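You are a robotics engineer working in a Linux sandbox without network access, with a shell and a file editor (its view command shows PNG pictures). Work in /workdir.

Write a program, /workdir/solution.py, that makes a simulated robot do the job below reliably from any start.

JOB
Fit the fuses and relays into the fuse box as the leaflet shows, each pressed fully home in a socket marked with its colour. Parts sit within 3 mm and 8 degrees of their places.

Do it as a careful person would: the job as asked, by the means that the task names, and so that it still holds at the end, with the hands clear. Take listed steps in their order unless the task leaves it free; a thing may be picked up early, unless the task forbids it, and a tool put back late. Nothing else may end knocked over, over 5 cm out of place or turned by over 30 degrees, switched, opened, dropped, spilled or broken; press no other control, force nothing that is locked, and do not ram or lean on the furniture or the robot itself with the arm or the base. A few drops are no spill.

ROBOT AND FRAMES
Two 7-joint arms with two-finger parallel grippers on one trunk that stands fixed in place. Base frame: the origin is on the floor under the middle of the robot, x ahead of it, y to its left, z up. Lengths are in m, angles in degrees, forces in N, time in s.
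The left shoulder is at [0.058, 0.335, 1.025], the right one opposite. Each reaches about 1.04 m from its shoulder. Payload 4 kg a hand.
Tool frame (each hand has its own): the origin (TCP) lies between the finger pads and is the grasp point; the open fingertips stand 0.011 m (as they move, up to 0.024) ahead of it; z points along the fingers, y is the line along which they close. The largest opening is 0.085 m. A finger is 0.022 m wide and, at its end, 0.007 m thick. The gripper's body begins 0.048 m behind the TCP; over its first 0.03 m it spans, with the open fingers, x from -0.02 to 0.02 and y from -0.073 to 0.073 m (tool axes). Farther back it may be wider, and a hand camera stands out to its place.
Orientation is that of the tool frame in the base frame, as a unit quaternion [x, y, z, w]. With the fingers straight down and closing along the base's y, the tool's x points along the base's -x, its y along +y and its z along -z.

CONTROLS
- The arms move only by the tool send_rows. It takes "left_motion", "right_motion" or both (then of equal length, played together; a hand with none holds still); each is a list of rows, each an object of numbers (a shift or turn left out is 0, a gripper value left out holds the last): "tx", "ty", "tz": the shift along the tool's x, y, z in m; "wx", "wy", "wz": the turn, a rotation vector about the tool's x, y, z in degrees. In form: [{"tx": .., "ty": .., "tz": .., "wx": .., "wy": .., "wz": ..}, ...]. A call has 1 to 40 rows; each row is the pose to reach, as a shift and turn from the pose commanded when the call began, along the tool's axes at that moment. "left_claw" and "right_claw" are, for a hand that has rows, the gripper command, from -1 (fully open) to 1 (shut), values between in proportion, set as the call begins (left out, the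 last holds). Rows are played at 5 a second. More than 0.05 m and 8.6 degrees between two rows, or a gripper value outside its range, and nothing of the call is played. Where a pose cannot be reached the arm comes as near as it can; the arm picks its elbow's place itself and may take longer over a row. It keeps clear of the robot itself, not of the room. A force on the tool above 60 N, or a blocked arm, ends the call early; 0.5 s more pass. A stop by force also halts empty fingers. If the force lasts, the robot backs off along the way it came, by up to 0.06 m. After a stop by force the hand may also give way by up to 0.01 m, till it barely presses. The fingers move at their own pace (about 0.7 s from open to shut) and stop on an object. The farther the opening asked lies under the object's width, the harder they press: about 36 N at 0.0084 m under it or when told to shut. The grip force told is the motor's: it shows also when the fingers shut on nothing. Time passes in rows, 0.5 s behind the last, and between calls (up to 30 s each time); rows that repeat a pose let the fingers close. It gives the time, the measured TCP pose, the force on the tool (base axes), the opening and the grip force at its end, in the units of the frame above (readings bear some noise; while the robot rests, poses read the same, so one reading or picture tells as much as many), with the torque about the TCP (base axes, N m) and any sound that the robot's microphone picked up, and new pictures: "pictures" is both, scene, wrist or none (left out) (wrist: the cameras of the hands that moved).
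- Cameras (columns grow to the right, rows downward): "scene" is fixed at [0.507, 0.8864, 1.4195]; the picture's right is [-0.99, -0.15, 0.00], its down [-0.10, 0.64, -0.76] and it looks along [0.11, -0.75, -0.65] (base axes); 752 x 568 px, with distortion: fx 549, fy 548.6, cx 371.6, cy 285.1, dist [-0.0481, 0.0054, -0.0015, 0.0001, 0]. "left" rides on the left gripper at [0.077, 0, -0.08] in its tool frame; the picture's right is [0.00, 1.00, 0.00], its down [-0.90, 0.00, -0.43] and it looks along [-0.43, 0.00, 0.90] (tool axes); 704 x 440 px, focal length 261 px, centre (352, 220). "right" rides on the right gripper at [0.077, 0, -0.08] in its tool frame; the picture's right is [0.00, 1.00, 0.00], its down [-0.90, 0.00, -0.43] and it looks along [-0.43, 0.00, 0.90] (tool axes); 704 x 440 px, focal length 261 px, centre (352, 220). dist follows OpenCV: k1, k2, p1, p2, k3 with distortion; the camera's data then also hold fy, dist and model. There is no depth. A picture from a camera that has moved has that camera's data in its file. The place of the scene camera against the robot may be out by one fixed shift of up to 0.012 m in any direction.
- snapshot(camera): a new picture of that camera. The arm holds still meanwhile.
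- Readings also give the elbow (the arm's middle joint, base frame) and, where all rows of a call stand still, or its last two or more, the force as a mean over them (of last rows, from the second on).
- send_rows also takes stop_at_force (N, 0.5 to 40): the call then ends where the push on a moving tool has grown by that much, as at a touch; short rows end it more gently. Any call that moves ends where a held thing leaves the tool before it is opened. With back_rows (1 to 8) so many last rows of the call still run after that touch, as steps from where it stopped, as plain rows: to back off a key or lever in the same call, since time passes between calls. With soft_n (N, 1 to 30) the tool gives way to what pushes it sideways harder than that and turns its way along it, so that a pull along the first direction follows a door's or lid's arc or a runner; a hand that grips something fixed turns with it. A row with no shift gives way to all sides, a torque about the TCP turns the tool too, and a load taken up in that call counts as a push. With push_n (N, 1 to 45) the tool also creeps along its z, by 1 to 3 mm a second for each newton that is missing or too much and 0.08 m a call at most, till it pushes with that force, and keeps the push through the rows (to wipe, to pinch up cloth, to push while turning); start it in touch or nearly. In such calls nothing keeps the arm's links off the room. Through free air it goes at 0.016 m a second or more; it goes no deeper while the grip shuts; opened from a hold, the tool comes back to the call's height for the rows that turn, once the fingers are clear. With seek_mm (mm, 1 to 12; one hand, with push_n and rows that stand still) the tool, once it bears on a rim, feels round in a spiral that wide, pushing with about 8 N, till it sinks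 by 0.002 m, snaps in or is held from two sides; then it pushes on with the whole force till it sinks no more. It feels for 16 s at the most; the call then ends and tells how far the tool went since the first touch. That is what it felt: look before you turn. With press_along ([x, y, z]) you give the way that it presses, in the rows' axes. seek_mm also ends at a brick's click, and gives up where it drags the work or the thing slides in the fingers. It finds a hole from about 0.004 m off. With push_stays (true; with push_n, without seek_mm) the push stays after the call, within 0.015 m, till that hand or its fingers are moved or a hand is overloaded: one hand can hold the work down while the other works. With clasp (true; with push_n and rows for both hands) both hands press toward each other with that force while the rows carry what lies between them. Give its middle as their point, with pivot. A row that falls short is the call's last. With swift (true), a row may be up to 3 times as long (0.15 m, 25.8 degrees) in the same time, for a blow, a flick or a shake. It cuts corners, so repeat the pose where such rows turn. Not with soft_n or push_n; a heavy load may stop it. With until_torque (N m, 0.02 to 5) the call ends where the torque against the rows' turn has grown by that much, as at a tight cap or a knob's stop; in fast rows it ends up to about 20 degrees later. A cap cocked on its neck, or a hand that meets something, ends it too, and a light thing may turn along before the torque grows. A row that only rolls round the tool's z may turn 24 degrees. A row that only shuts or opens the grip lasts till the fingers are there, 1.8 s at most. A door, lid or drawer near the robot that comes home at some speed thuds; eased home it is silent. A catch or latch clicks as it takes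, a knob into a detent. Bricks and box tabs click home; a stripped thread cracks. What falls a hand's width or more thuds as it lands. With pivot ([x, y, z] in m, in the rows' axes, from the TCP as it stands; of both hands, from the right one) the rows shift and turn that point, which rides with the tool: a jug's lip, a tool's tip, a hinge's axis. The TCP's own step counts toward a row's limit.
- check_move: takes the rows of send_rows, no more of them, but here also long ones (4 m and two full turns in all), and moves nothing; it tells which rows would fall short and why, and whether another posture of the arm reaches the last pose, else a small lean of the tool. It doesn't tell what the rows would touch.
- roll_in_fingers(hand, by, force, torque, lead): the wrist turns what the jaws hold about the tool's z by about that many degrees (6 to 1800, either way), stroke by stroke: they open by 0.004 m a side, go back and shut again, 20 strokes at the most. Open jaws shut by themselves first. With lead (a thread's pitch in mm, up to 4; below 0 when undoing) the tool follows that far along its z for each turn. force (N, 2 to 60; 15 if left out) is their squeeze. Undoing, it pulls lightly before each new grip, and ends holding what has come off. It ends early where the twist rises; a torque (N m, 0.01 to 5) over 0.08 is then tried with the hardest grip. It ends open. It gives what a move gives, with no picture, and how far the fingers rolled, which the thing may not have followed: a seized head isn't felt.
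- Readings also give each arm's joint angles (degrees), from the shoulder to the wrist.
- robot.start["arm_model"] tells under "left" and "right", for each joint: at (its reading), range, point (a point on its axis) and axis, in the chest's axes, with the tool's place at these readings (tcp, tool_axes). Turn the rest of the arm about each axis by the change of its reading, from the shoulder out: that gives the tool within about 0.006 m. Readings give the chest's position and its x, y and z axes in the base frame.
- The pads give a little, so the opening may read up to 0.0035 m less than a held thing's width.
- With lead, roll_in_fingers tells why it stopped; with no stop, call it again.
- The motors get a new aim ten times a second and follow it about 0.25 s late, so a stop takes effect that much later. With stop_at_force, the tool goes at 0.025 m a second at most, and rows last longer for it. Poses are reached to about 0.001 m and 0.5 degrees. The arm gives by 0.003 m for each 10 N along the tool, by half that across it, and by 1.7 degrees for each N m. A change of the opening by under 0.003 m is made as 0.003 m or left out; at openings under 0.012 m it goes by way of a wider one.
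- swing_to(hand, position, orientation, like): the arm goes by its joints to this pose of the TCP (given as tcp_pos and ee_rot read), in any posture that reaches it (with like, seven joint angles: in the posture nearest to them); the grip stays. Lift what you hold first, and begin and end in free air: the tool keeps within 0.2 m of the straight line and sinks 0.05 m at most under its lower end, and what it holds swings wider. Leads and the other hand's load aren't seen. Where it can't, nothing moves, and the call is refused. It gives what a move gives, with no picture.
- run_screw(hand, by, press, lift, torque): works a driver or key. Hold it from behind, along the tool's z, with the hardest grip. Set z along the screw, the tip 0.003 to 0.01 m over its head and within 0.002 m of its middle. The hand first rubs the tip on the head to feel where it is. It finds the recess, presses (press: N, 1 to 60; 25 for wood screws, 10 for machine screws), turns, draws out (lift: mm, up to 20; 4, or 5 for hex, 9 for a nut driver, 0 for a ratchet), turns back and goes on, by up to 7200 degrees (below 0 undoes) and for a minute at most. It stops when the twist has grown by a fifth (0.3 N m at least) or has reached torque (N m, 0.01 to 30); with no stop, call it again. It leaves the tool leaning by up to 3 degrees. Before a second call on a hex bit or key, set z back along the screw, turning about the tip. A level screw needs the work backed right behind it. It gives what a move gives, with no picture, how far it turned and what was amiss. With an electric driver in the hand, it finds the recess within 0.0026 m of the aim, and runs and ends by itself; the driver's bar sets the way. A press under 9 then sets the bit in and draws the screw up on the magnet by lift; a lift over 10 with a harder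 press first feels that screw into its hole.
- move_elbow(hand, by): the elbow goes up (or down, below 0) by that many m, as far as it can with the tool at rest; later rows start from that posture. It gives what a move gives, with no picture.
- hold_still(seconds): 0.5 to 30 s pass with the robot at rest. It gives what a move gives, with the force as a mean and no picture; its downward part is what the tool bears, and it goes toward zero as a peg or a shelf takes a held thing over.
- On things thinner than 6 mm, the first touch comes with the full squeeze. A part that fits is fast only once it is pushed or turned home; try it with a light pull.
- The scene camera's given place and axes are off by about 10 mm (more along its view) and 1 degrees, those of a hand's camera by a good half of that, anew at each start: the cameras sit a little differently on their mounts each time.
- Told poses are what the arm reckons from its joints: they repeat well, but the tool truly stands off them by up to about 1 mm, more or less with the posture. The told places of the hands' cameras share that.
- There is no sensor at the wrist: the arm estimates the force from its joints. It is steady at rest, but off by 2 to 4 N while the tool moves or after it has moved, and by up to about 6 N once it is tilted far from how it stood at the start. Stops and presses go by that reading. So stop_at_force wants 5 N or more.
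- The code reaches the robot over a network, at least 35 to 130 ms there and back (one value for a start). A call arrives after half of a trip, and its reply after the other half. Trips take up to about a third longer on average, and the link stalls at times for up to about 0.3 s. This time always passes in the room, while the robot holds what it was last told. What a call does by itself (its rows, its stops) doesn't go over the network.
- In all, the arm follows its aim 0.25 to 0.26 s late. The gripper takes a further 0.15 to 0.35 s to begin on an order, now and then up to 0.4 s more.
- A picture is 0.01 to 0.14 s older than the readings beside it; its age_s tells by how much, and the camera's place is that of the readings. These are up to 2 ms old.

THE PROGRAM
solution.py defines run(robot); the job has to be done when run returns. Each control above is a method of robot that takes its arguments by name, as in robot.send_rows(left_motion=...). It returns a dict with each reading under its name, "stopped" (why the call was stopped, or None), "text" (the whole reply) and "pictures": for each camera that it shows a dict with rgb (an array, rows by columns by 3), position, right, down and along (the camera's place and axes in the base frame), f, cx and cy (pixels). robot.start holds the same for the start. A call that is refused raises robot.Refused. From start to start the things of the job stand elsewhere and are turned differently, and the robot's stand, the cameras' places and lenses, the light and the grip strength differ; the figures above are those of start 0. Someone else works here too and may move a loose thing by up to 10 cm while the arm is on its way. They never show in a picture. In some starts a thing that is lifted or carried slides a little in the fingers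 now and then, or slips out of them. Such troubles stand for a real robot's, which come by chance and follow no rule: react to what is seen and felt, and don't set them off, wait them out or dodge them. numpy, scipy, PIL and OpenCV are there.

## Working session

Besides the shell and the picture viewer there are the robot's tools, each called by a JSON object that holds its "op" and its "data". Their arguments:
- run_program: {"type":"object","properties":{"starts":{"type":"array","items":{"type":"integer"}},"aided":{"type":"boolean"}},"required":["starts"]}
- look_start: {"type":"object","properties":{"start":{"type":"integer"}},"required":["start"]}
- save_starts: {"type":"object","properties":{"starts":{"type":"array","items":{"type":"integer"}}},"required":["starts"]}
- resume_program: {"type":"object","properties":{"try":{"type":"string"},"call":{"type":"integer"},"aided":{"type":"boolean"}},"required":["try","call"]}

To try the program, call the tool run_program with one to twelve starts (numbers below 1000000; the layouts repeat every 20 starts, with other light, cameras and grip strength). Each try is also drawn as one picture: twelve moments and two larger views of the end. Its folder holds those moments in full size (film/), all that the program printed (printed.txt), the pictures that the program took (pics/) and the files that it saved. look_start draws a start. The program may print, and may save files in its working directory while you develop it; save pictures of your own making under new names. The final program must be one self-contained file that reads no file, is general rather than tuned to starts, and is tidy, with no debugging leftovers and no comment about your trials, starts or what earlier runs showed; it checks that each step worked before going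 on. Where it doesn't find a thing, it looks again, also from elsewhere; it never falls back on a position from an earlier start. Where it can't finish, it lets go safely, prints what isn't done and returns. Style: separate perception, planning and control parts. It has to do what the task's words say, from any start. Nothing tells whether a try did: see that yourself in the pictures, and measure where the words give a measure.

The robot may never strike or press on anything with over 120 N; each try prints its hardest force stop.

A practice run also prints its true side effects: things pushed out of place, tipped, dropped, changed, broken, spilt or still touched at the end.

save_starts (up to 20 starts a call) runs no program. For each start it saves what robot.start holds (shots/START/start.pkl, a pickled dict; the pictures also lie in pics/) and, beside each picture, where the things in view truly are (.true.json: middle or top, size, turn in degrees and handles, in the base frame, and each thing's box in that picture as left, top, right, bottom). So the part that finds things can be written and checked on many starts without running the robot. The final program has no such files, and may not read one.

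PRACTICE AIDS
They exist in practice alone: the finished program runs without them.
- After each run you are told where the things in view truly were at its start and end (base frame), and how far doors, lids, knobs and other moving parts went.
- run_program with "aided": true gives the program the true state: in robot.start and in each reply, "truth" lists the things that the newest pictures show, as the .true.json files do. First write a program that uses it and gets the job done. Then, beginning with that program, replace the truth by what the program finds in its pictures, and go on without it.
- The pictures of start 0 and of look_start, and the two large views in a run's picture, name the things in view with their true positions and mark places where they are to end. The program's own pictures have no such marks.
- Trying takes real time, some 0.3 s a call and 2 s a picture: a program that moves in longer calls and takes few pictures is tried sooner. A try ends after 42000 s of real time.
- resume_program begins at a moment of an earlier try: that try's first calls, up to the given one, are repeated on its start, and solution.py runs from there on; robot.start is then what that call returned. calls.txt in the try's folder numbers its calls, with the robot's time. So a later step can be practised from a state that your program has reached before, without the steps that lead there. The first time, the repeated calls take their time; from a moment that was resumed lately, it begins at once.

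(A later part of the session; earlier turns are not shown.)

```bash
cd /workdir && cat dev/src/c_parts.py
```

```text
# ======================================================================================
# Perception: the parts
# ======================================================================================

class Shape:
    """The edges of a kind of part, to be matched with pictures in many poses at once.

    Upright blades mirror the dark box and cannot be seen, so they may be left out.
    """

    def __init__(self, kind, blades):
        self.kind, half, axes, edges = kind, kind.half, np.eye(3), []
        for a, b, c in ((0, 1, 2), (1, 2, 0), (2, 0, 1)):
            for sb, sc in itertools.product((1, -1), repeat=2):
                middle, way = sb * half[b] * axes[b] + sc * half[c] * axes[c], half[a] * axes[a]
                edges.append((middle - way, middle + way, b + 3 * (sb < 0), c + 3 * (sc < 0)))
        for plate in blades + kind.nubs:
            low, high = np.array(plate.low), np.array(plate.high)
            thin = np.argmin(high - low)
            low[thin] = high[thin] = (low[thin] + high[thin]) / 2
            root_a, tip_a, tip_b, root_b = low, [high[0], *low[1:]], high, [low[0], *high[1:]]
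            sides = [(root_a, tip_a), (root_b, tip_b)] if plate in blades else []
            edges += [(np.array(start), np.array(end), 6, 7) for start, end in [(tip_a, tip_b), *sides]]
        rows, spacing = [], np.linalg.norm(half) / 3.6
        for start, end, *faces in edges:
            length = np.linalg.norm(end - start)
            count = max(2, round(length / spacing))
            rows += [(start + share * (end - start), (end - start) / length, faces, length / count / MM)
                     for share in np.linspace(0.5, count - 0.5, count) / count * 0.9 + 0.05]
        self.points, self.ways, self.faces, self.lengths = (np.array(column) for column in zip(*rows))
        self.on_blades = self.faces[:, 0] == 6
        self.normals = np.vstack([axes, -axes])
        self.narrow = np.tile([2 * np.delete(half, a).min() for a in range(3)], 2)

    def facing(self, eyes):
        """For eyes in the part's frame: the narrow side of each face as an angle, below zero for back faces."""
        sights = eyes[:, None] - self.normals * self.kind.half
        return (sights * self.normals).sum(-1) / (sights ** 2).sum(-1) * self.narrow

    def project(self, frames, view):
        """Points (box frame), pixels, directions across the edges, and the edge length that each point shows."""
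        eyes = apply(inverse(frames), view.camera[None, :3, 3])[:, 0]
        shown = np.hstack([self.facing(eyes) * view.focal > 2, np.tile([True, False], (len(frames), 1))])
        weight = np.array([0.0, 1.0, 0.5])[shown[:, self.faces].sum(-1)] * self.lengths
        ray = self.points[self.on_blades] - eyes[:, None]
        ends = (np.array([-1, 1])[:, None, None, None] * self.kind.half - eyes[:, None]) / (ray + 1e-12)
        weight[:, self.on_blades] *= ends.min(0).max(-1) > np.minimum(ends.max(0).min(-1), 1)
        points = apply(frames, self.points)
        pixels = view.project(points)
        along = view.project(apply(frames, self.points + MM * self.ways)) - pixels
        depth = np.maximum(view.depth_of(points), MM)
        weight *= np.minimum(np.linalg.norm(along, axis=-1) * depth / view.focal / MM, 1)
        weight *= view.shows(pixels, depth)
        return points, pixels, unit(along)[..., ::-1] * [-1, 1], weight

    def rough_scores(self, frames, shifts, views):
        """A score with a wide basin for each pose and shift: how well the pictures' edges line up with the model's."""
        total = np.zeros((len(frames), len(shifts)))
        for view in views:
            _, pixels, across, weight = self.project(frames, view)
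            moves = np.float32(view.project(frames[0, :3, 3] + shifts) - view.project(frames[0, :3, 3]))
            which, point = np.nonzero(weight > 0)
            u, v = across[which, point].T
            grain = sample(view.grain, np.float32(pixels[which, point])[:, None] + moves)
            doubled = np.float32(np.stack([u * u - v * v, 2 * u * v], 1) * weight[which, point, None])
            np.add.at(total, which, (grain @ doubled[..., None])[..., 0])
        return total

    def match(self, frames, view, reach):
        """For each edge point: how far the nearest colour edge lies across it, and how clear that edge is."""
        points, pixels, across, weight = self.project(frames, view)
        used = weight > 0
        steps = np.arange(-reach - 1.25, reach + 1.3, 0.5)
        lines, along = pixels[used][:, None] + steps[:, None] * across[used][:, None], across[used][:, ::-1] * [-1, 1]
        profile = sample(view.colour, lines + 0.8 * along[:, None]) + sample(view.colour, lines - 0.8 * along[:, None])
        rise, steps = np.linalg.norm(profile[:, 3:] - profile[:, :-3], axis=-1) / 2, steps[1:-2] + 0.25
        tops = np.pad((rise[:, 1:-1] >= rise[:, :-2]) & (rise[:, 1:-1] >= rise[:, 2:]), ((0, 0), (1, 1)))
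        clear = tops * rise ** 2 / (rise ** 2 + 14 ** 2)
        ranking = clear * rise ** 0.25 * np.exp(-0.5 * (steps / reach) ** 2)
        offsets, clarity = np.zeros((2,) + weight.shape)
        offsets[used] = peak(ranking, rise, steps)[0]
        clarity[used] = np.take_along_axis(clear, ranking.argmax(1)[:, None], 1)[:, 0]
        return points, across, weight, offsets, clarity

    def refine(self, frames, views, doubt, reaches=(4, 3, 2, 1.5), axes=np.eye(3)):
        """Poses moved onto the edges. doubt: how far each may be off, as shifts and turns along the axes."""
        guess, frames = frames, frames.copy()
        spread = np.kron(np.eye(2), axes) / np.asarray(doubt)[..., None, :]
        prior = spread @ np.swapaxes(spread, -1, -2)
        for reach in reaches:
            slopes, wanted, trust = [], [], []
            for view in views:
                points, across, weight, offsets, clarity = self.match(frames, view, reach)
                local = (points - view.camera[:3, 3]) @ view.camera[:3, :3]
                depth = np.maximum(local[..., 2:], MM)
                slope = np.concatenate([across, -(across * local[..., :2]).sum(-1, keepdims=True) / depth], -1)
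                slope = (slope * view.focal / depth) @ view.camera[:3, :3].T
                slopes.append(np.concatenate([slope, np.cross(points - frames[:, None, :3, 3], slope)], -1))
                wanted.append(offsets)
                trust.append(weight / self.lengths.max() * clarity)
            slopes, wanted, trust = (np.concatenate(each, 1) for each in (slopes, wanted, trust))
            drift = np.hstack([frames[:, :3, 3] - guess[:, :3, 3],
                               turn_of(frames[:, :3, :3] @ guess[:, :3, :3].transpose(0, 2, 1))])[..., None]
            move = np.zeros((len(frames), 6, 1))
            for _ in range(4):
                left = wanted - (slopes @ move)[..., 0]
                weighed = slopes.transpose(0, 2, 1) * (trust / (1 + (3 * left / reach) ** 2))[:, None]
                move = np.linalg.solve(weighed @ slopes + prior, weighed @ wanted[..., None] - prior @ drift)
            frames = pose(turn(move[:, 3:, 0]) @ frames[:, :3, :3], frames[:, :3, 3] + move[:, :3, 0])
        return frames

    def scores(self, frames, views):
        """Edge length (mm, per view) that the pictures confirm, less what they deny; and the share confirmed."""
        confirmed, shown = np.zeros((2, len(frames)))
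        for view in views:
            _, _, weight, offsets, clarity = self.match(frames, view, 2)
            confirmed += (weight * clarity * np.exp(-0.5 * (offsets / 0.9) ** 2)).sum(1)
            shown += weight.sum(1)
        return (confirmed - 0.4 * shown) / len(views), confirmed / (shown + 12)

    def face_pixels(self, frame, view):
        """Pixels spread over each face of the body that the view shows well."""
        shown = self.facing(apply(inverse(frame), view.camera[None, :3, 3]))[0] * view.focal > 4
        grid = np.array(list(itertools.product(np.linspace(-0.65, 0.65, 4), repeat=2)))
        faces = [np.insert(grid, i % 3, 1 - 2 * (i // 3), axis=1) * self.kind.half for i in np.flatnonzero(shown)]
        return [view.project(points[view.sees(points)]) for points in (apply(frame, face) for face in faces)]


SHAPES = {kind: Shape(kind, kind.blades) for kind in KINDS}
BODIES = {kind: Shape(kind, ()) for kind in KINDS}
LOOSE = np.array([6 * MM] * 3 + [0.3] * 3)
LEVEL = np.array([6 * MM, 6 * MM, 0.15 * MM, 0.005, 0.005, 0.3])
HELD = np.array([2 * MM, 0.5 * MM, 2 * MM, 0.005, 0.02, 0.005])
SWUNG = np.array([2 * MM, 0.5 * MM, 2 * MM, 0.005, 0.08, 0.005])
SEATED = np.array([0.2 * MM, 0.2 * MM, 2 * MM, 0.01, 0.01, 0.01])


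def tones(rgb):
    """Lightness and two colour differences, all little changed by shade."""
    r, g, b = np.moveaxis(rgb, -1, 0)
    total = r + g + b + 90
    return np.stack([0.4 * np.log(total), 2.4 * (r - g) / total, 2.4 * ((r + g) / 2 - b) / total], -1)


def oddity(view):
    """How much each pixel of a view from above differs from both its row and its column, from 0 to 1.

    Rails, rims, grain and table edges all run along one of the two, so little but the parts is left.
    """
    image, free = tones(cv2.GaussianBlur(view.colour, (0, 0), 1.0))[::2, ::2], view.free[::2, ::2]
    step, taps = round(0.95 / (view.camera[2, 3] - FLOOR_Z)), 8
    (height, width), pad = free.shape, step * taps
    wide = np.pad(np.where(free[..., None] > 0, image, np.nan), ((pad, pad), (pad, pad), (0, 0)), constant_values=np.nan)
    differences = []
    for down, right in ((0, step), (step, 0)):
        line = np.sort(np.stack([wide[pad + k * down:][:height, pad + k * right:][:, :width]
                                 for k in range(-taps, taps + 1)], -1), -1)
        median = np.take_along_axis(line, np.isfinite(line).sum(-1, keepdims=True) // 2, -1)[..., 0]
        differences.append(np.linalg.norm(image - median, axis=-1))
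    odd = cv2.resize(np.float32(np.nan_to_num(np.minimum(*differences))), view.free.shape[::-1])
    return odd / (odd + 0.07) * view.free * (view.depth > 1) * ~view.silhouette(FITTINGS, margin=2)


def ground_z(points):
    on_tray = ((points[..., :2] > TRAY.low[:2]) & (points[..., :2] < TRAY.high[:2])).all(-1)
    on_box = ((points[..., :2] > HOUSING.low[:2]) & (points[..., :2] < HOUSING.high[:2])).all(-1)
    return np.where(on_box, 0.0, np.where(on_tray, FLOOR_Z, TABLE_Z))


def rest_height(kind, rot):
    """How high the middle of a part so turned lies over its lowest point."""
    return -(rot[..., 2, :] @ np.vstack([kind.body.corners, kind.plug.corners]).T).min(-1)


def attitudes(kind):
    """How a part may lie: flat, on its blades, on its head, leaning, on its side."""
    pitches = (0, 90, -90) if kind is RELAY else (0, 90, -90, -45)
    return [about([0, 1, 0], pitch) for pitch in pitches] + ([] if kind is RELAY else [about([1, 0, 0], 90)])


def levelled(kind, frames):
    """The nearest poses that rest squarely on the ground."""
    tops = np.argmax(np.abs(frames[:, 2, :3]), 1)
    ups = frames[np.arange(len(frames)), :3, tops]
    ups = ups * np.sign(ups[:, 2:])
    rot = turn(unit(np.cross(ups, UP)) * np.arccos(np.clip(ups[:, 2:], -1, 1))) @ frames[:, :3, :3]
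    return pose(rot, np.column_stack([frames[:, :2, 3], ground_z(frames[:, :3, 3]) + rest_height(kind, rot)]))


def settle(kind, frames, views, reaches=(3, 2, 1.5)):
    """The best of the poses after fitting, with its scores; one that rests squarely is preferred."""
    shape = SHAPES[kind]
    loose = shape.refine(frames, views, LOOSE, reaches)
    frames = np.concatenate([shape.refine(levelled(kind, np.concatenate([frames, loose])), views, LEVEL, reaches), loose])
    scores, shares = shape.scores(frames, views)
    lowest = frames[:, 2, 3] - rest_height(kind, frames[:, :3, :3]) - TABLE_Z
    scores[-len(loose):] -= 0.12 * np.abs(scores[-len(loose):]) + 2 + np.maximum(-lowest[-len(loose):] / MM - 2, 0) * 5
    scores -= 14 * np.maximum(frames[:, 2, 0], 0)
    best = scores.argmax()
    square = levelled(kind, frames[best, None])[0]
    distance, angle = gap_between(frames[best], square)
    return square if distance < 2.5 * MM and angle < 6 else frames[best], scores[best], shares[best]


def fit_part(kind, spot, views, guess=None):
    """The pose in which a part of this kind near the spot best explains the views, with its scores."""
    step = min(3 * np.mean([np.linalg.norm(view.camera[:3, 3] - spot) / view.focal for view in views]), 2.8 * MM)
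    shape, steps = SHAPES[kind], round(0.78 * (kind.tip if guess is None else SMALL.tip) / step)
    shifts = np.array(list(itertools.product(range(-steps, steps + 1), range(-steps, steps + 1), [0]))) * step
    lyings = [pose(rot, [*spot[:2], ground_z(spot) + rest_height(kind, rot)]) for rot in attitudes(kind)]
    chosen = [] if guess is None else [guess[None]]
    for lying in lyings + ([] if guess is None else [guess]):
        span = 360 if abs(lying[2, 0]) < 0.9 else 360 / kind.turns
        frames = pose(about(UP, np.arange(0, span, 15.0)) @ lying[:3, :3], lying[:3, 3])
        rough = shape.rough_scores(frames, shifts, views)
        turns = np.argsort(-rough.max(1))[:5 if lying is lyings[0] else 2]
        chosen.append(shifted(frames[turns], shifts[rough[turns].argmax(1)]))
    frames = shape.refine(np.concatenate(chosen), views, LOOSE * [1, 1, 0.3, 0.3, 0.3, 1], (4, 3, 2))
    best = frames[np.argsort(-shape.scores(frames, views)[0])[:2]]
    flips = [np.eye(3), about(UP, 180)] + ([about(axis, s) for axis in (UP, [0, 1, 0]) for s in (90, -90)]
                                           if kind is RELAY else [])
    frames = (best[:, None] @ pose(np.array(flips))).reshape(-1, 4, 4)
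    return settle(kind, frames if guess is None else np.concatenate([frames, guess[None]]), views)


def chroma(values):
    """Colours as complex numbers: hue as their angle, saturation as their size."""
    r, g, b = np.moveaxis(values, -1, 0)
    return (r - (g + b) / 2 + 0.866j * (g - b)) / (values.max(-1) + 12)


def paint(kind, frame, views):
    """The chroma of the body. Glare and overexposure only ever bleach, so the most saturated pixels tell the most."""
    found = []
    for view in views:
        inside = cv2.erode(np.uint8(view.silhouette([kind.body], frame)), np.ones((3, 3), np.uint8)) * view.free > 0
        values = view.colour[inside & (view.depth > view.depth_of(frame[:3, 3]))]
        values = chroma(values[(values.max(1) < 243) & (values.max(1) > 30)] / view.white)
        if len(values) > 12:
            found.append(values[np.abs(values) >= np.percentile(np.abs(values), 50)])
    means = sorted((np.median(some.real) + 1j * np.median(some.imag) for some in found), key=abs)
    return np.mean(means[-2:]) if means else 0j


PAINTS = {SMALL: {"red": (2, 0.7), "tan": (35, 0.41), "yellow": (50, 0.59), "green": (132, 0.53), "blue": (-147, 0.6)},
          LARGE: {"red": (2, 0.76), "orange": (24, 0.72), "blue": (-142, 0.65)},
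          RELAY: {"purple": (-101, 0.51), "yellow": (44, 0.74), "green": (133, 0.53), "grey": (0, 0.0)}}

BRASS_HUE = 45


def colour_cost(kind, colour, seen):
    """How unlike the named colour the seen paint is; about 1 is ordinary."""
    hue, saturation = PAINTS[kind][colour]
    if not saturation:
        return (abs(seen) / 0.15) ** 2
    return (np.degrees(np.angle(seen * np.exp(-1j * np.radians(hue)))) / 12) ** 2 + ((abs(seen) - saturation) / 0.17) ** 2


def likeness(kind, frame, views, odd):
    """How much the faces look like those of a part: evenly coloured and unlike the ground."""
    faces = [(view, pixels) for view in views for pixels in SHAPES[kind].face_pixels(frame, view) if len(pixels) > 7]
    if not faces:
        return 0.0
    colours = [sample(view.colour, pixels) for view, pixels in faces]
    even = np.mean([np.mean(np.linalg.norm(each - np.median(each, 0), axis=1) < 25) for each in colours])
    return min(even / 0.7, 1) * min(np.mean([sample(odd[view], pixels).mean() for view, pixels in faces]) / 0.5, 1)


def nearest_views(spot, views, count=4):
    around = spot + 0.008 * np.array([[1, 1, 0], [1, -1, 0], [-1, 1, 0], [-1, -1, 0]])
    showing = [view for view in views if view.sees(around).sum() >= 3]
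    return sorted(showing, key=lambda view: np.linalg.norm(view.camera[:3, 3] - spot))[:count]


def exposure(kind, frame, views):
    """1 for a part that the views show well, less for one that is mostly hidden from them."""
    return min(np.mean([view.sees(apply(frame, kind.body.corners)).mean() for view in views]) / 0.5, 1)


def distinct(finds):
    """Of parts with their scores, the best that do not overlap."""
    kept = []
    for _, part in sorted(finds, key=lambda find: -find[0]):
        if not any(map(part.overlaps, kept)):
            kept.append(part)
    return kept


def find_around_box(views, area, tries):
    """Fits a part at each spot of the area that stands out in the views from above, the most striking first."""
    xs, ys = (np.arange(low, high, 2 * MM) for low, high in zip(area.low[:2], area.high[:2]))
    grid = np.stack(np.meshgrid(xs, ys, [0.0], indexing="ij"), -1)[:, :, 0]
    grid[..., 2] = ground_z(grid)
    layers = [(grid + 0.005 * UP, 2.2), (grid + 0.018 * UP, 4.5)]
    odd = {view: oddity(view) for view in views}
    left = {view: image.copy() for view, image in odd.items()}
    pixels = [{view: np.float32(view.project(points)) for view in views} for points, _ in layers]
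    counts = [sum(sample(view.free, layer[view]) for view in views) for layer in pixels]
    spent, parts, stale = np.zeros(grid.shape[:2], bool), [], True
    for _ in range(tries):
        if stale:
            maps = np.array([cv2.GaussianBlur(sum(sample(left[view], layer[view]) for view in views) / (count + 0.3),
                                              (0, 0), size) * (1 + size / 10)
                             for layer, count, (_, size) in zip(pixels, counts, layers)])
        level, i, j = np.unravel_index(np.argmax(maps * ~spent), maps.shape)
        spot, stale = layers[level][0][i, j], False
        if maps[level, i, j] < 0.3:
            break
        spent |= np.linalg.norm(grid[..., :2] - spot[:2], axis=-1) < 0.011
        some = nearest_views(spot, views)
        if len(some) < 2:
            continue
        fits = [(kind, *fit_part(kind, spot, some)) for kind in KINDS]
        dbg("seed", spot=spot, strength=maps[level, i, j], fits=[(f[2], f[3]) for f in fits], views=len(some))
        for kind, frame, score, share in fits:
            quality = share * (0.6 + 0.4 * likeness(kind, frame, some, odd)) * exposure(kind, frame, some)
            if quality > 0.45 and WORK_AREA.holds(frame[:3, 3]):
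                parts.append((score * quality, Part(kind, frame, quality, paint(kind, frame, some))))
            if quality > 0.58 and score == max(fit[2] for fit in fits):
                stale = True
                for view in views:
                    left[view][view.silhouette([kind.body, kind.plug], frame, 3)] = 0
    return distinct(parts)


def strangeness(view, sockets):
    """For each pixel: 1 where something shows that does not belong on the box, -1 where nothing does, 0 in doubt."""
    box, tints = view.depth < 1, chroma(view.colour / view.white)
    bright = np.clip((view.light - 1.4 * np.median(view.light[box]) - 25) / 40, 0, 1)
    coloured = np.clip((np.abs(tints) - 0.12) / 0.15, 0, 1)
    strange = np.where(box, 2 * np.maximum(bright, coloured) - 1, coloured - 0.3)
    for socket in sockets:
        hue = PAINTS[socket.kind][socket.colour][0]
        for block, own in zip(socket.bright_blocks, (hue, hue if socket.filled else BRASS_HUE)):
            there = view.silhouette([block], margin=2)
            foreign = coloured[there] * ((tints[there] * np.exp(-1j * np.radians(own))).real < 0.6 * np.abs(tints[there]))
            strange[there] = np.minimum(strange[there], foreign)
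    return np.float32(strange)


class Hull:
    """The space over the box, in cells: near 1 where all views show something strange, below 0 where one does not."""

    CELL = 1.5 * MM
    LOW = np.array(OVER_BOX.low) - 0.015 * UP

    def __init__(self, views, sockets):
        axes = (np.arange(low, high, self.CELL, dtype=np.float32) for low, high in zip(self.LOW, OVER_BOX.high))
        points = np.stack(np.meshgrid(*axes, indexing="ij"), -1)
        votes, counts = np.zeros((2,) + points.shape[:3], np.float32)
        for view in (view for view in views if (view.depth < 1).any()):
            pixels = view.project(points)
            shown, strange = view.shows(pixels, view.depth_of(points)), sample(strangeness(view, sockets), pixels)
            votes += shown * np.where(strange < 0, 3 * strange, strange)
            counts += shown * np.maximum(np.abs(strange), 0.3)
        self.cells = np.maximum(votes / (counts + 1), -1)
        for block in [HOUSING, *box_blocks(sockets)]:
            low, high = np.maximum(self.index(np.array([block.low, block.high])), 0)
            self.cells[low[0] + 1:high[0], low[1] + 1:high[1], low[2]:high[2]] = -1

    def index(self, points):
        return np.int32(np.round((points - self.LOW) / self.CELL))

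    def at(self, points):
        return self.cells[tuple(np.moveaxis(np.clip(self.index(points), 0, np.subtract(self.cells.shape, 1)), -1, 0))]

    def peaks(self, count):
        """The middles of the densest lumps."""
        density, found = gaussian_filter(np.maximum(self.cells, -0.1), 2), []
        while len(found) < count and density.max() > 0.15:
            index = np.unravel_index(density.argmax(), density.shape)
            found.append(self.LOW + self.CELL * np.array(index))
            density[tuple(slice(max(i - 9, 0), i + 10) for i in index)] = 0
        return found

    def fill(self, kind, frames):
        """How well parts in these poses fill the hull without reaching into the box."""
        grid = np.array(list(itertools.product(*(np.linspace(-0.85, 0.85, count) for count in (3, 4, 2)))))
        tips = apply(frames, kind.plug.corners)
        return self.at(apply(frames, grid * kind.half)).mean(-1) - 0.5 * (tips[..., 2] < -MM).mean(-1)

    def poses(self, kind, spot, count):
        """The poses near the spot in which a part fills the hull best, each turned differently."""
        leans = [about(UP, way) @ about([1, 0, 0], lean) for lean in range(0, 91, 18)
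                 for way in np.linspace(0, 360, round(18 * np.sin(np.radians(lean))) + 2)[1:]]
        rots = (np.array(leans)[:, None] @ about(UP, np.arange(0, 360, 22.5))).reshape(-1, 3, 3)
        frames = pose(rots, spot)
        for step in np.array([0.45, 0.25, 0.12]) * kind.half[1]:
            moved = shifted(frames[:, None], step * np.array(list(itertools.product((-1, 0, 1), repeat=3))))
            fills = self.fill(kind, moved)
            frames = moved[np.arange(len(moved)), fills.argmax(1)][np.argsort(-fills.max(1))[:max(len(moved) // 3, count)]]
        return frames[:count]


def find_on_box(views, sockets):
    """Finds parts that have fallen on the box, however they lie there."""
    hull, finds = Hull(views, sockets), []
    kinds = [kind for kind in KINDS if any(socket.kind is kind and not socket.filled for socket in sockets)]
    for spot, kind in itertools.product(hull.peaks(3), kinds):
        some, shape = nearest_views(spot + 0.005 * UP, views, 6), SHAPES[kind]
        if len(some) < 2:
            continue
        frames = shape.refine(hull.poses(kind, spot, 50), some, LOOSE / 2, (3, 2, 2, 1.5))
        (scores, shares), fills = shape.scores(frames, some), hull.fill(kind, frames)
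        worths = scores + 5 * kind.half[1] / MM * fills
        best = worths.argmax()
        dbg("onbox", spot=spot, kind=kind.name, frame=frames[best], score=scores[best], share=shares[best], fill=fills[best])
        if fills[best] > 0.1 and shares[best] > 0.4:
            quality = shares[best] + 0.2 * fills[best]
            finds.append((worths[best], Part(kind, frames[best], quality, paint(kind, frames[best], some))))
    return distinct(finds)


def name_parts(finds, sockets):
    """The finds that best make up the parts for the open sockets, each given its colour."""
    wanted = [socket for socket in sockets if not socket.filled]
    costs = np.full((len(wanted), len(finds) + len(wanted)), 30.0)
    for (i, socket), (j, find) in itertools.product(enumerate(wanted), enumerate(finds)):
        fits = find.kind is socket.kind
        costs[i, j] = colour_cost(find.kind, socket.colour, find.paint) + 50 * (0.8 - find.quality) if fits else 99
    parts = []
    for i, j in zip(*linear_sum_assignment(costs)):
        if j < len(finds):
            finds[j].colour = wanted[i].colour
            parts.append(finds[j])
    return parts


def relocate(part, views):
    """Where close views show the part lying near its last place, or None if they do not show it there."""
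    kind = part.kind
    if part.is_on_box:
        frames = SHAPES[kind].refine(part.frame[None], views, LOOSE / 6, (2, 1.5))
        frame, share = frames[0], SHAPES[kind].scores(frames, views)[1][0] + 0.2
    else:
        frame, _, share = fit_part(kind, part.place, views, part.frame)
    dbg("hover", kind=kind.name, colour=part.colour, old=part.frame, frame=frame, share=share,
        moved=np.multiply(gap_between(min(frame @ kind.symmetries, key=lambda twin: gap_between(twin, part.frame)[1]), part.frame), [1e3, 1]), paint=paint(kind, frame, views))
    if share < 0.45 or colour_cost(kind, part.colour, paint(kind, frame, views)) > 25:
        return None
    return min(frame @ kind.symmetries, key=lambda twin: gap_between(twin, part.frame)[1])


def locate_held(kind, guess, tool, opening, views):
    """The pose of a part between the pads and the share of its edges that confirm it.

    The pads fix its sides, but it may have slid between them, or swung by enough to show.
    """
    pads, links = finger_solids(opening)
    for view in views:
        view.unhide()
        side = apply(inverse(tool), view.camera[None, :3, 3])[0, 1]
        if abs(side) > opening / 2:
            view.hide([solid for solid in pads + links if solid.corners[:, 1].mean() * side > 0], tool, 2)
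    shape, axes, steps = BODIES[kind], tool[:3, :3], np.linspace(-7.5 * MM, 7.5 * MM, 11)
    shifts = np.array(list(itertools.product(steps, [0.0], steps))) @ axes.T
    swings = np.array([0, 0, 7, -7, 15, -15, 25, -25])
    frames = pose(about(axes[:, 1], swings) @ guess[:3, :3], guess[:3, 3])
    frames[1:] = shifted(frames[1:], shifts[shape.rough_scores(frames[1:], shifts, views).argmax(1)])
    frames = shape.refine(frames, views, np.where(swings[:, None] == 0, HELD, SWUNG), (3, 2, 1.5, 1.5), axes)
    scores, shares = shape.scores(frames, views)
    slid, swung = np.array([gap_between(guess, frame) for frame in frames]).T
    dbg("held", scores=scores, shares=shares, slid=slid, swung=swung)
    telling = (swings == 0) | (np.radians(swung) * np.hypot(*kind.half[::2]) > 1.6 * MM)
    best = np.argmax(np.where(telling, scores / kind.half[1] * MM - 0.3 * (swings != 0) - 30 * slid, -np.inf))
    return frames[best], shares[best]


def locate_seated(socket, views):
    """How high over its seat the views show a part standing in the socket, and the share of its edges that confirm it."""
    shape = BODIES[socket.kind]
    frames = shifted(socket.seat, np.arange(0, socket.kind.blade_length, 1.5 * MM)[:, None] * UP)
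    frames = shape.refine(frames, views, SEATED, (2, 1.5))
    scores, shares = shape.scores(frames, views)
    return frames[scores.argmax(), 2, 3] - socket.seat[2, 3], shares[scores.argmax()]
```

```bash
cd /workdir && cat dev/src/a_model.py; python3 dev/show.py runs/015_start3 255 270 | cut -c1-420
```

```text
"""Fit the fuses and relays into the fuse box, in the leaflet's order.

Each part is found with the hand cameras, taken by its edges with the hand held low, stood on its
blades, aimed at its socket while the other hand's camera watches, and pushed until it snaps home.
A part that cannot be taken that way where it lies is first laid down on a free spot of the tray.

The file has four parts: models, perception, planning and control.
"""
import itertools
from dataclasses import dataclass
from functools import cached_property, lru_cache

import cv2
import numpy as np
from scipy.ndimage import gaussian_filter
from scipy.optimize import least_squares, linear_sum_assignment
from scipy.spatial.transform import Rotation

# ======================================================================================
# Models: poses, parts, the box on its tray, the gripper
# ======================================================================================

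MM = 0.001
UP = np.array([0.0, 0.0, 1.0])
HANDS = {"left": 1, "right": -1}
NO_POINTS = np.empty((0, 3))


def unit(v):
    v = np.asarray(v, float)
    return v / np.maximum(np.linalg.norm(v, axis=-1, keepdims=True), 1e-12)


def turn(rotvec):
    """Rotation matrices of rotation vectors (radians), of any leading shape."""
    rotvec = np.asarray(rotvec, float)
    return Rotation.from_rotvec(rotvec.reshape(-1, 3)).as_matrix().reshape(rotvec.shape[:-1] + (3, 3))


def turn_of(rot):
    """Rotation vectors (radians) of rotation matrices."""
    return Rotation.from_matrix(rot.reshape(-1, 3, 3)).as_rotvec().reshape(rot.shape[:-1])


def about(axis, degrees):
    return turn(np.radians(degrees)[..., None] * np.asarray(axis, float))


def pose(rot=np.eye(3), place=(0, 0, 0)):
    """4 x 4 poses from rotations and places, broadcast against each other."""
    rot, place = np.asarray(rot, float), np.asarray(place, float)
    out = np.zeros(np.broadcast_shapes(rot.shape[:-2], place.shape[:-1]) + (4, 4))
    out[..., :3, :3], out[..., :3, 3], out[..., 3, 3] = rot, place, 1
    return out


def inverse(frame):
    rot = np.swapaxes(frame[..., :3, :3], -1, -2)
    return pose(rot, -(rot @ frame[..., :3, 3:])[..., 0])


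def apply(frame, points):
    """Points (n x 3) carried by one pose or by each of many."""
    return points @ np.swapaxes(frame[..., :3, :3], -1, -2) + frame[..., None, :3, 3]


def shifted(frame, by):
    return pose(frame[..., :3, :3], frame[..., :3, 3] + by)


def raised(frame, height):
    return shifted(frame, height * UP)


def gap_between(a, b):
    """Distance (m) and angle (degrees) between two poses."""
    return (np.linalg.norm(a[:3, 3] - b[:3, 3]),
            np.degrees(np.linalg.norm(turn_of(a[:3, :3].T @ b[:3, :3]))))


def tool_axes(heading, tilt, camera_up=True):
    """Tool leaning from straight down by tilt toward heading (degrees), its camera above or below."""
    down = np.diag([1.0, -1.0, -1.0]) if camera_up else np.diag([-1.0, 1.0, -1.0])
    return about(UP, heading) @ about([0, -1, 0], tilt) @ down


@dataclass(frozen=True)
class Block:
    """A cuboid along the axes of its frame."""
    low: tuple
    high: tuple

    @classmethod
    def mm(cls, xs, ys, zs):
        spans = np.sort(np.array([xs, ys, zs], float)) * MM
        return cls(tuple(spans[:, 0]), tuple(spans[:, 1]))

    @property
    def corners(self):
        return np.array(list(itertools.product(*zip(self.low, self.high))))

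    def holds(self, points, margin=0.0):
        return ((points > np.subtract(self.low, margin)) & (points < np.add(self.high, margin))).all(-1)


@dataclass
class Taper:
    """A solid between two rectangles, with its corners in the order of a block's."""
    corners: np.ndarray

    @classmethod
    def mm(cls, *ends):
        """Each end: half the width along x, the span along y, and z."""
        return cls(MM * np.array([[side * ends[k][0], ends[k][1][j], ends[k][2]]
                                  for side in (-1, 1) for j in (0, 1) for k in (0, 1)]))


def skin(solids, step):
    """Points on the surfaces of blocks and tapers, about step apart."""
    clouds = []
    for solid in solids:
        corners = solid.corners.reshape(2, 2, 2, 3)
        counts = [int(np.linalg.norm(np.diff(corners, axis=a), axis=-1).max() / step) + 2 for a in range(3)]
        shares = np.stack(np.meshgrid(*(np.linspace(0, 1, count) for count in counts)), -1).reshape(-1, 3)
        shares = shares[((shares == 0) | (shares == 1)).any(1)]
        clouds.append(np.einsum("ni,nj,nk,ijkc->nc", *np.stack([1 - shares.T, shares.T], -1), corners))
    return np.vstack(clouds)


@dataclass(frozen=True)
class Kind:
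    """A sort of part. Its frame: origin in the middle of the body, x toward the blades, y across them."""
    name: str
    body: Block
    blades: tuple
    nubs: tuple
    collar: tuple
    turns: int

    @property
    def half(self):
        return np.array(self.body.high)

    @property
    def tip(self):
        return self.blades[0].high[0]

    @property
    def blade_length(self):
        return self.tip - self.half[0]

    @property
    def plug(self):
        """The cuboid round all the blades."""
        corners = np.vstack([b.corners for b in self.blades])
        return Block(tuple(corners.min(0)), tuple(corners.max(0)))

    @property
    def symmetries(self):
        return pose(about([1, 0, 0], np.arange(self.turns) * 360.0 / self.turns))


def fuse_kind(name, half, tip, blade_span, nub_tip, collar):
    x, y, z = half
    return Kind(name, Block.mm((-x, x), (-y, y), (-z, z)),
                tuple(Block.mm((x, tip), np.multiply(s, blade_span), (-0.4, 0.4)) for s in (1, -1)),
                (Block.mm((x, nub_tip), (-blade_span[0], blade_span[0]), (-0.8, 0.8)),),
                tuple(np.multiply(collar, MM)), 2)


SMALL = fuse_kind("fuse", (6.15, 9.5, 2.5), 12.85, (2.1, 7.4), 11.5, (10.5, 4.4, 7.7))
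LARGE = fuse_kind("large fuse", (10.7, 14.1, 4.5), 23.4, (3.7, 11.8), 21.0, (15.4, 5.8, 13.4))
RELAY = Kind("relay", Block.mm((-13.1, 13.1), (-13.9, 13.9), (-13.9, 13.9)),
             tuple(Block.mm((13.1, 24.6), *spans) for s in (1, -1)
                   for spans in (((-3.2, 3.2), (7.1 * s, 8.3 * s)), ((7.1 * s, 8.3 * s), (-3.2, 3.2)))),
             (), (14.55 * MM, 14.55 * MM, 12.5 * MM), 4)
KINDS = (RELAY, LARGE, SMALL)


@dataclass(eq=False)
class Socket:
    """A socket in the box frame: origin in the middle of the box's top, x away from the robot, z up."""
    kind: Kind
    colour: str
    place: tuple
    label: tuple
    step: int
    filled: bool = False

    def __str__(self):
        return f"{self.colour} {self.kind.name} (step {self.step})"

    @property
    def seat(self):
        """Pose of a part that is home."""
        blades_down = np.array([[0, 1, 0], [0, 0, -1], [-1, 0, 0]])
        return pose(blades_down, [*self.place, self.kind.collar[2] + self.kind.half[0]])

    @property
    def collar(self):
        (x, y), (hx, hy, top) = self.place, self.kind.collar
        return Block((x - hx, y - hy, 0.0), (x + hx, y + hy, top))

    @property
    def part_block(self):
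        """The body of a part that is home."""
        corners = apply(self.seat, self.kind.body.corners)
        return Block(tuple(corners.min(0)), tuple(corners.max(0)))

    @property
    def bright_blocks(self):
        """The label, and the fitted part or else the mouth with its contacts."""
        (x, y, hx, hy), collar = self.label, self.collar
        mouth = Block((*collar.low[:2], collar.high[2]), collar.high)
        return [Block((x - hx, y - hy, 0.0), (x + hx, y + hy, 0.0)), self.part_block if self.filled else mouth]


def box_blocks(sockets):
    """What stands on the box."""
    return [socket.collar for socket in sockets] + [socket.part_block for socket in sockets if socket.filled]


def leaflet_sockets():
    """The sockets in the leaflet's order, each with its label (middle and half sizes)."""
    rows = [(RELAY, colour, (53.8, y), (33.0, y, hx, hy), 2)
            for colour, y, hx, hy in (("purple", -90, 3.9, 12.0), ("yellow", -30, 4.85, 10.1),
                                      ("green", 30, 4.3, 9.9), ("grey", 90, 4.7, 12.15))]
    rows += [(LARGE, colour, (x, y), (x - 6.05, y + 15.05 * side, 4.75, 7.77), 3)
             for colour, x, y, side in (("red", 1.9, -56.2, 1), ("orange", -48.1, -56.2, 1),
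                                        ("orange", 1.9, -86.2, -1), ("blue", -48.1, -86.2, -1))]
    for step, x, colours in ((4, -4.3, "yellow tan green red blue"), (5, -50.4, "green yellow tan blue red")):
        for y, colour in zip(-4.15 + 26.07 * np.arange(5), colours.split()):
            rows.append((SMALL, colour, (x, y), (x - 18.1, y, 4.77, 5.53 if colour == "tan" else 7.8), step))
    return [Socket(kind, colour, tuple(np.multiply(place, MM)), tuple(np.multiply(label, MM)), step)
            for kind, colour, place, label, step in rows]


@dataclass(eq=False)
class Part:
    """A loose part: its pose in the box frame, how well it was seen, and its paint."""
    kind: Kind
    frame: np.ndarray
    quality: float
    paint: complex
    colour: str = ""

    def __str__(self):
        return f"{self.colour} {self.kind.name}"

    @property
    def place(self):
        return self.frame[:3, 3]

    @property
    def is_on_box(self):
        return OVER_BOX.holds(self.place)

    def overlaps(self, other):
        """Whether the two could not both be where they were seen."""
        for a, b in ((self, other), (other, self)):
            core = np.vstack([0.55 * a.kind.body.corners, np.zeros(3)])
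            points = apply(inverse(b.frame) @ a.frame, core)
            if b.kind.body.holds(points).any() or b.kind.plug.holds(points, 2 * MM)[-1]:
                return True
        return False


TABLE_Z, FLOOR_Z = -44 * MM, -39 * MM
TRAY = Block.mm((-159, 180.5), (-419, 419), (-44, -39))
RIMS = [Block.mm(xs, ys, (-44, -31)) for xs, ys in (((-159, -155.6), (-419, 419)), ((177, 180.5), (-419, 419)),
                                                    ((-159, 180.5), (415.8, 419)), ((-159, 180.5), (-419, -415.8)))]
RAILS = ([Block.mm((x - 2.7, x + 2.7), (184.6, 364.7), (-39, -30)) for x in (40.3, 31.9, -19.6, -28.1, -79.6, -88.2)]
         + [Block.mm((x - 2.7, x + 2.7), (-385, -180), (-39, z))
            for x, z in ((14.7, -25.8), (-10, -25.8), (-72.4, -24.6), (-82.9, -24.6))])
PLATE = Block.mm((-94, 98), (-140, 140), (-39, -31))
HOUSING = Block.mm((-80, 84), (-121.5, 121.5), (-34, 0))
FITTINGS = ([Block.mm((x - 5, x + 5), (y - 5, y + 5), (-34, -28)) for x in (-53, 57) for y in (-130, 130)]
            + [Block.mm((82, 97), (y - 12, y + 12), (-34, -7)) for y in (-60, 60)])
OVER_BOX = Block.mm((-84, 88), (-125, 125), (0, 69))
BEHIND_BOX = Block.mm((84, 200), (-165, 165), (-44, 0))
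WORK_AREA = Block.mm((-215, 200), (-680, 680), (-100, 100))

FULL_OPENING = 0.0853
CAMERA_IN_TOOL = pose(np.array([[0, 1, 0], [-0.903, 0, -0.4296], [-0.4296, 0, 0.903]]).T, [0.077, 0, -0.08])
HAND_BODY = [Block.mm((-20, 20), (-40, 40), (-95, -55)), Block.mm((-37, 37), (-22, 22), (-230, -92)),
             Block.mm((-24, 24), (-38, 38), (-230, -92)), Block.mm((-53, -30), (-21, 21), (-119, -80)),
             Block.mm((56, 89), (-21, 21), (-113, -80)), Block.mm((37, 73), (-46, 46), (-180, -120)),
             Block.mm((-44, 44), (-44, 44), (-350, -230))]


def fingertip_z(opening):
    """How far the fingertips stand ahead of the TCP; the fingers swing on links."""
    return np.sqrt(0.0575 ** 2 - (0.037 - (FULL_OPENING - opening) / 2) ** 2) - 0.033


def finger_solids(opening):
    """The pads with their backs, and the links that carry them."""
    y, z, shut = opening / 2 / MM, fingertip_z(opening) / MM, 1 - opening / FULL_OPENING
    knee_y, knee_z = 62.1 - 6.7 * shut ** 2, 24 * shut - 87.6
    pads, links = [], []
    for s in (1, -1):
        def span(inner, outer):
            return s * inner, s * outer
        pads += [Block.mm((-11, 11), span(y, y + 7), (z - 37.5, z)),
                 Block.mm((-7.5, 7.5), span(y + 7, y + 12.5), (z - 42, z - 5))]
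        links += [Taper.mm((13.5, span(y + 7, y + 14), z - 37), (13.5, span(y + 7, y + 31), z - 46)),
                  Taper.mm((13.5, span(y + 13, y + 31), z - 46), (13.5, span(knee_y - 7, knee_y + 8), knee_z)),
                  Taper.mm((17, span(y, y + 13), z - 39), (19.5, span(7, 24), -83)),
                  Block.mm((-14, 14), span(25, knee_y + 7), (-94, knee_z + 6))]
    return pads, linksTraceback (most recent call last):
  File "/workdir/dev/show.py", line 3, in <module>
    d=glob.glob('/workdir/runs/'+sys.argv[1])[0]
      ~~~~~~~~~~~~~~~~~~~~~~~~~~~~~~~~~~~~~~~^^^
IndexError: list index out of range
```

```bash
cd /workdir && export OMP_NUM_THREADS=1; python3 dev/evs.py runs/015_start17 | grep -e HITCH -e BLOCKED -e STOP -e PRESS -e DRAG -e WEAK -e DROPPED | sed -E 's/ ELBOW[lr][0-9]+//g; s/ ~?-?[0-9]+\.[0-9]:-?[0-9]+//g' | cut -c1-560; for s in 1 5 7; do ls runs/015_start$s | head; done
```

```text
pics
printed.txt
solution.py
pics
printed.txt
solution.py
pics
printed.txt
solution.pyTraceback (most recent call last):
  File "/workdir/dev/evs.py", line 33, in <module>
    print(events(sys.argv[1],int(sys.argv[2]) if len(sys.argv)>2 else 0,int(sys.argv[3]) if len(sys.argv)>3 else 1e9,sys.argv[4].split(',') if len(sys.argv)>4 else None))
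          ~~~~~~^^^^^^^^^^^^^^^^^^^^^^^^^^^^^^^^^^^^^^^^^^^^^^^^^^^^^^^^^^^^^^^^^^^^^^^^^^^^^^^^^^^^^^^^^^^^^^^^^^^^^^^^^^^^^^^^^^^^^^^^^^^^^^^^^^^^^^^^^^^^^^^^^^^^^^^^^
  File "/workdir/dev/evs.py", line 5, in events
    def events(name,a=0,b=1e9,tags=None): return lines(pickle.load(open(glob.glob('/workdir/runs/'+name)[0]+'/log.pkl','rb')),a,b,tags)
                                                                        ~~~~~~~~~~~~~~~~~~~~~~~~~~~~~~~~^^^
IndexError: list index out of range
```

```bash
cd /workdir && export OMP_NUM_THREADS=1; cat dev/show.py; python3 dev/show.py 015_start3 255 270 | cut -c1-420
```

```text
import sys,pickle,numpy as np,glob
np.set_printoptions(suppress=True,linewidth=200,precision=1)
d=glob.glob('/workdir/runs/'+sys.argv[1])[0]
a=int(sys.argv[2]) if len(sys.argv)>2 else 0; b=int(sys.argv[3]) if len(sys.argv)>3 else 1e9
def short(v):
    if isinstance(v,np.ndarray) and v.shape==(4,4): return 'T'+str(v[:3,3]*1e3)
    if isinstance(v,float): return round(v,4)
    return str(v)[:160]
for l in pickle.load(open(d+'/log.pkl','rb')):
    if not a<=l['n']<=b: continue
    if 'call' not in l: print('   #',l['tag'],{k:short(v) for k,v in l.items() if k not in('tag','n')}); continue
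    r=l['reply']; A=l['args']; h='left' if 'left_motion' in A or A.get('hand')=='left' else 'right'
    if l['call']=='check_move': print(l['n'],'check',h,len(A[h+'_motion']),r['text'][:200])
    elif l['call']=='snapshot': print(l['n'],'snap',A['camera'])
    else: print(l['n'],l['call'][:5],h[0],len(A.get(h+'_motion',[])),'t',r['clock'],np.array(r[h+'_tcp_pos'])*1e3,'F',np.array(r[h+'_wrist_force']),'w %.1f'%(r[h+'_opening']*1e3),'q',np.round(r[h+'_joint angles']).astype(int),{k:(round(v,2) if isinstance(v,float) else v) for k,v in A.items() if 'motion' not in k},r['stopped'] or '',r.get('heard',''))
255 check right 23 every row is in reach
256 send_ r 23 t 340.3 [ 419.8 -499.4  979.8] F [ 2.   0.2 -0.8] w 32.9 q [-36  10   4 112 -24  52  79] {}  
257 check left 15 every row is in reach
258 send_ l 14 t 343.7 [745.6  -1.3 880. ] F [-0.6  2.6  0.8] w 0.0 q [ 41  63  47  45 -45  66  12] {'left_claw': 1.0}  
259 send_ l 3 t 344.8 [745.1  -1.4 859.6] F [-2.3  3.4 -0.4] w 0.0 q [ 41  64  47  47 -45  64  12] {}  
   # note {'text': 'WEAK'}
260 send_ l 2 t 345.8 [745.2  -1.2 857.4] F [-3.1  3.3  0.2] w 0.0 q [ 41  64  46  47 -45  64  13] {}  
   # push {'sunk': np.float64(0.0022), 'force': '[-0.8 -0.1  0.6]', 'off': '[ 0.1  0.2 -2.2]', 'turn': np.float64(0.0), 'snapped': 'False', 'sway': 0.0}
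261 send_ l 2 t 346.7 [745.2  -1.  855.5] F [-3.5  3.7  0.8] w 0.0 q [ 41  64  46  47 -45  63  13] {}  
   # push {'sunk': np.float64(0.0041), 'force': '[-1.2  0.3  1.2]', 'off': '[ 0.1  0.4 -4.1]', 'turn': np.float64(0.0001), 'snapped': 'False', 'sway': 0.0}
262 send_ l 2 t 347.7 [745.3  -1.1 855.4] F [-4.   3.8  3.6] w 0.0 q [ 41  64  46  47 -45  63  13] {}  
   # push {'sunk': np.float64(0.0042), 'force': '[-1.7  0.4  4. ]', 'off': '[ 0.2  0.3 -4.2]', 'turn': np.float64(0.1321), 'snapped': 'False', 'sway': 0.0}
263 send_ l 2 t 348.6 [745.4  -1.2 855.4] F [-3.9  3.4  6.4] w 0.0 q [ 41  64  46  48 -45  63  13] {}  
   # push {'sunk': np.float64(0.0042), 'force': '[-1.6 -0.   6.8]', 'off': '[ 0.3  0.2 -4.2]', 'turn': np.float64(0.271), 'snapped': 'False', 'sway': 0.0}
264 send_ l 2 t 349.6 [745.6  -1.9 855.2] F [-3.3  3.4  8.3] w 0.0 q [ 41  64  46  47 -45  63  12] {}  
   # push {'sunk': np.float64(0.0044), 'force': '[-1.  -0.   8.7]', 'off': '[ 0.5 -0.5 -4.4]', 'turn': np.float64(0.4122), 'snapped': 'False', 'sway': 0.0}
265 send_ l 2 t 350.5 [745.1  -1.6 855.2] F [-4.4  2.5  0. ] w 0.0 q [ 41  64  46  48 -45  63  12] {}  
   # pressed {'socket': 'green relay (step 2)', 'snapped': 'False', 'miss': '[ 0.1 -0.3  6.8]'}
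266 send_ l 15 t 354.6 [749.5  -4.6 853.9] F [-2.9  2.2  1.2] w 0.0 q [ 42  63  45  49 -44  60  13] {'push_n': 45, 'press_along': [-0.3106302628965088, -0.0018200646551128998, 0.9505290774813243]} stopped in row 15 (left hand): the arm was blocked; the commanded pose is now the measured one 
   # pressed {'socket': 'green relay (step 2)', 'snapped': 'False', 'miss': '[ 4.5 -3.3  5.5]'}
267 send_ l 7 t 356.5 [750.   -4.2 932.5] F [-1.5  1.5 -1.1] w 0.0 q [ 40  59  45  42 -41  69   9] {}  
   # hitch {'why': 'the green relay is not home in its socket'}
268 check left 5 every row is in reach
269 send_ l 5 t 358.4 [655.4  47.4 853.3] F [-2.2  0.9 -0.5] w 4.0 q [ 59  53  52  84 -46  40   3] {'left_claw': 0.91}  
270 snap left
   # survey {'hand': 'left', 'camera': 'T[  3.9  81.4 165.7]'}
```

```bash
cd /workdir && export OMP_NUM_THREADS=1; python3 dev/evs.py 015_start17 | grep -e HITCH -e BLOCKED -e STOP -e PRESS -e DRAG -e WEAK -e DROPPED | sed -E 's/ ELBOW[lr][0-9]+//g; s/ ~?-?[0-9]+\.[0-9]:-?[0-9]+//g' | cut -c1-560; for s in 1 5 7 8 10 11 12 15; do echo $s $(ls runs/015_start$s/pics | wc -l) $(cat runs/015_start$s/printed.txt | head -5); done
```

```text
176 FIT yellow relay r (33 -279 -2)[h72 t54 up>h0 t36 dn] hov0.82 0.6mm 0d low z-0.1 w28.0/27.8 tug3.8 STOP@187 HITCH@187 the yellow relay slipped out of the fingers SURVEY@204:17 SURVEY@219:17 
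273 FIT green relay l (-172 -451 -23)[h-7 t60 up>h0 t30 dn] hov0.62 0.9mm 1d low z1.3 w28.0/27.8 tug2.3 DROPPED HITCH@293 the green relay slipped out of the fingers SURVEY@309:16 
326 FIT green relay l (77 346 -18)[h60 t60 up>h0 t30 dn] hov0.59 1.1mm 0d low z1.2 w28.0/27.8 tug3.0 SWING HITCH@351 the left arm refused: it found no way there; nothing moved lai z4.3 SURVEY@372:16 
419 FIT grey relay l (-147 -95 -12)[h-42 t60 up>h0 t30 dn] hov0.71 0.7mm 0d low z0.5 w28.0/27.8 tug5.3 DROPPED HITCH@434 the grey relay slipped out of the fingers SURVEY@450:14 SURVEY@476:14 SURVEY@524:14 SURVEY@548:14 SURVEY@596:15 
596 FIT red large fuse r (-51 -467 -23)[h92 t60 up>h90 t30 dn] hov0.83 0.9mm 0d low z0.9 w28.0/28.2 tug3.2 SWING DROPPED HITCH@628 the red large fuse slipped out of the fingers SURVEY@645:15 
645 MOVE red large fuse l (-53 -21 27)[h-42 t10 dn>h0 t10 up] hov0.57 0.5mm 2d low z-0.4 w0.0/42.5 HITCH@655 the red large fuse could not be taken as planned SURVEY@671:15 
737 FIT orange large fuse r (56 -301 -18)[h0 t60 up>h90 t30 dn] hov0.74 0.9mm 0d low z1.1 w28.0/28.2 tug3.0 DROPPED HITCH@752 the orange large fuse slipped out of the fingers SURVEY@770:13 SURVEY@796:13 SURVEY@844:13 
943 MOVE blue large fuse r (-118 -372 -15)[h3 t10 up>h-45 t10 up] hov0.75 0.3mm 0d low z0.2 w23.4/39.6 tug0.1 HITCH@955 the blue large fuse could not be taken as planned SURVEY@972:11 SURVEY@996:11 SURVEY@1044:11 
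1455 FIT tan fuse l (-133 214 -18)[h-44 t60 up>h-90 t30 dn] hov0.69 0.4mm 0d low z1.3 w19.2/19.0 tug3.1 l154 r153 aim@1474 0.64 (-0.4 0.1 -0.4)(0.0 -0.1 -0.0) BLOCKED miss(1.3 0.2 5.1) tug5.7 l155 r150 aim@1485 0.61 (-0.1 -0.1 -0.2)(0.0 -0.3 0.0)* IN miss(0.5 0.3 0.1) l219 r169 seat 2.6 0.55 
1 584
5 664
7 748
8 618
10 716
11 584
12 608
15 662
```

```bash
cd /workdir && for s in 1 3 5 7 8 10 11 12 15 17; do d=runs/015_start$s; echo $s $(ls $d/pics | wc -l) $(ls -t --full-time $d/pics | sed -n 2p | awk '{print $7,$9}') first $(ls -tr --full-time $d/pics | sed -n 2p | awk '{print $7,$9}') last $(ls $d/pics | tail -1); done; ls runs/015_start17; df -h /workdir | tail -1; du -sh runs; cat runs/015_start17/printed.txt | tail -5
```

```text
1 584 00:00:00.000000000 000_left.json first 00:00:00.000000000 998_right.png last 998_right.png
3 766 00:00:00.000000000 000_left.json first 00:00:00.000000000 997_right.png last 997_right.png
5 664 00:00:00.000000000 000_left.json first 00:00:00.000000000 999_right.png last 999_right.png
7 748 00:00:00.000000000 000_left.json first 00:00:00.000000000 997_right.png last 997_right.png
8 618 00:00:00.000000000 000_left.json first 00:00:00.000000000 999_left.png last 999_left.png
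10 716 00:00:00.000000000 000_left.json first 00:00:00.000000000 999_left.png last 999_left.png
11 584 00:00:00.000000000 000_left.json first 00:00:00.000000000 997_left.png last 997_left.png
12 608 00:00:00.000000000 000_left.json first 00:00:00.000000000 995_right.png last 995_right.png
15 662 00:00:00.000000000 000_left.json first 00:00:00.000000000 998_left.png last 998_left.png
17 736 00:00:00.000000000 000_left.json first 00:00:00.000000000 997_left.png last 997_left.png
calls.txt
film
film.png
log.pkl
pics
printed.txt
solution.py
/dev/vda        252G  5.2G   77G   7% /
3.5G	runs
too many hitches
calls 1701 cpu 692 wall 6026 hitches 8
```

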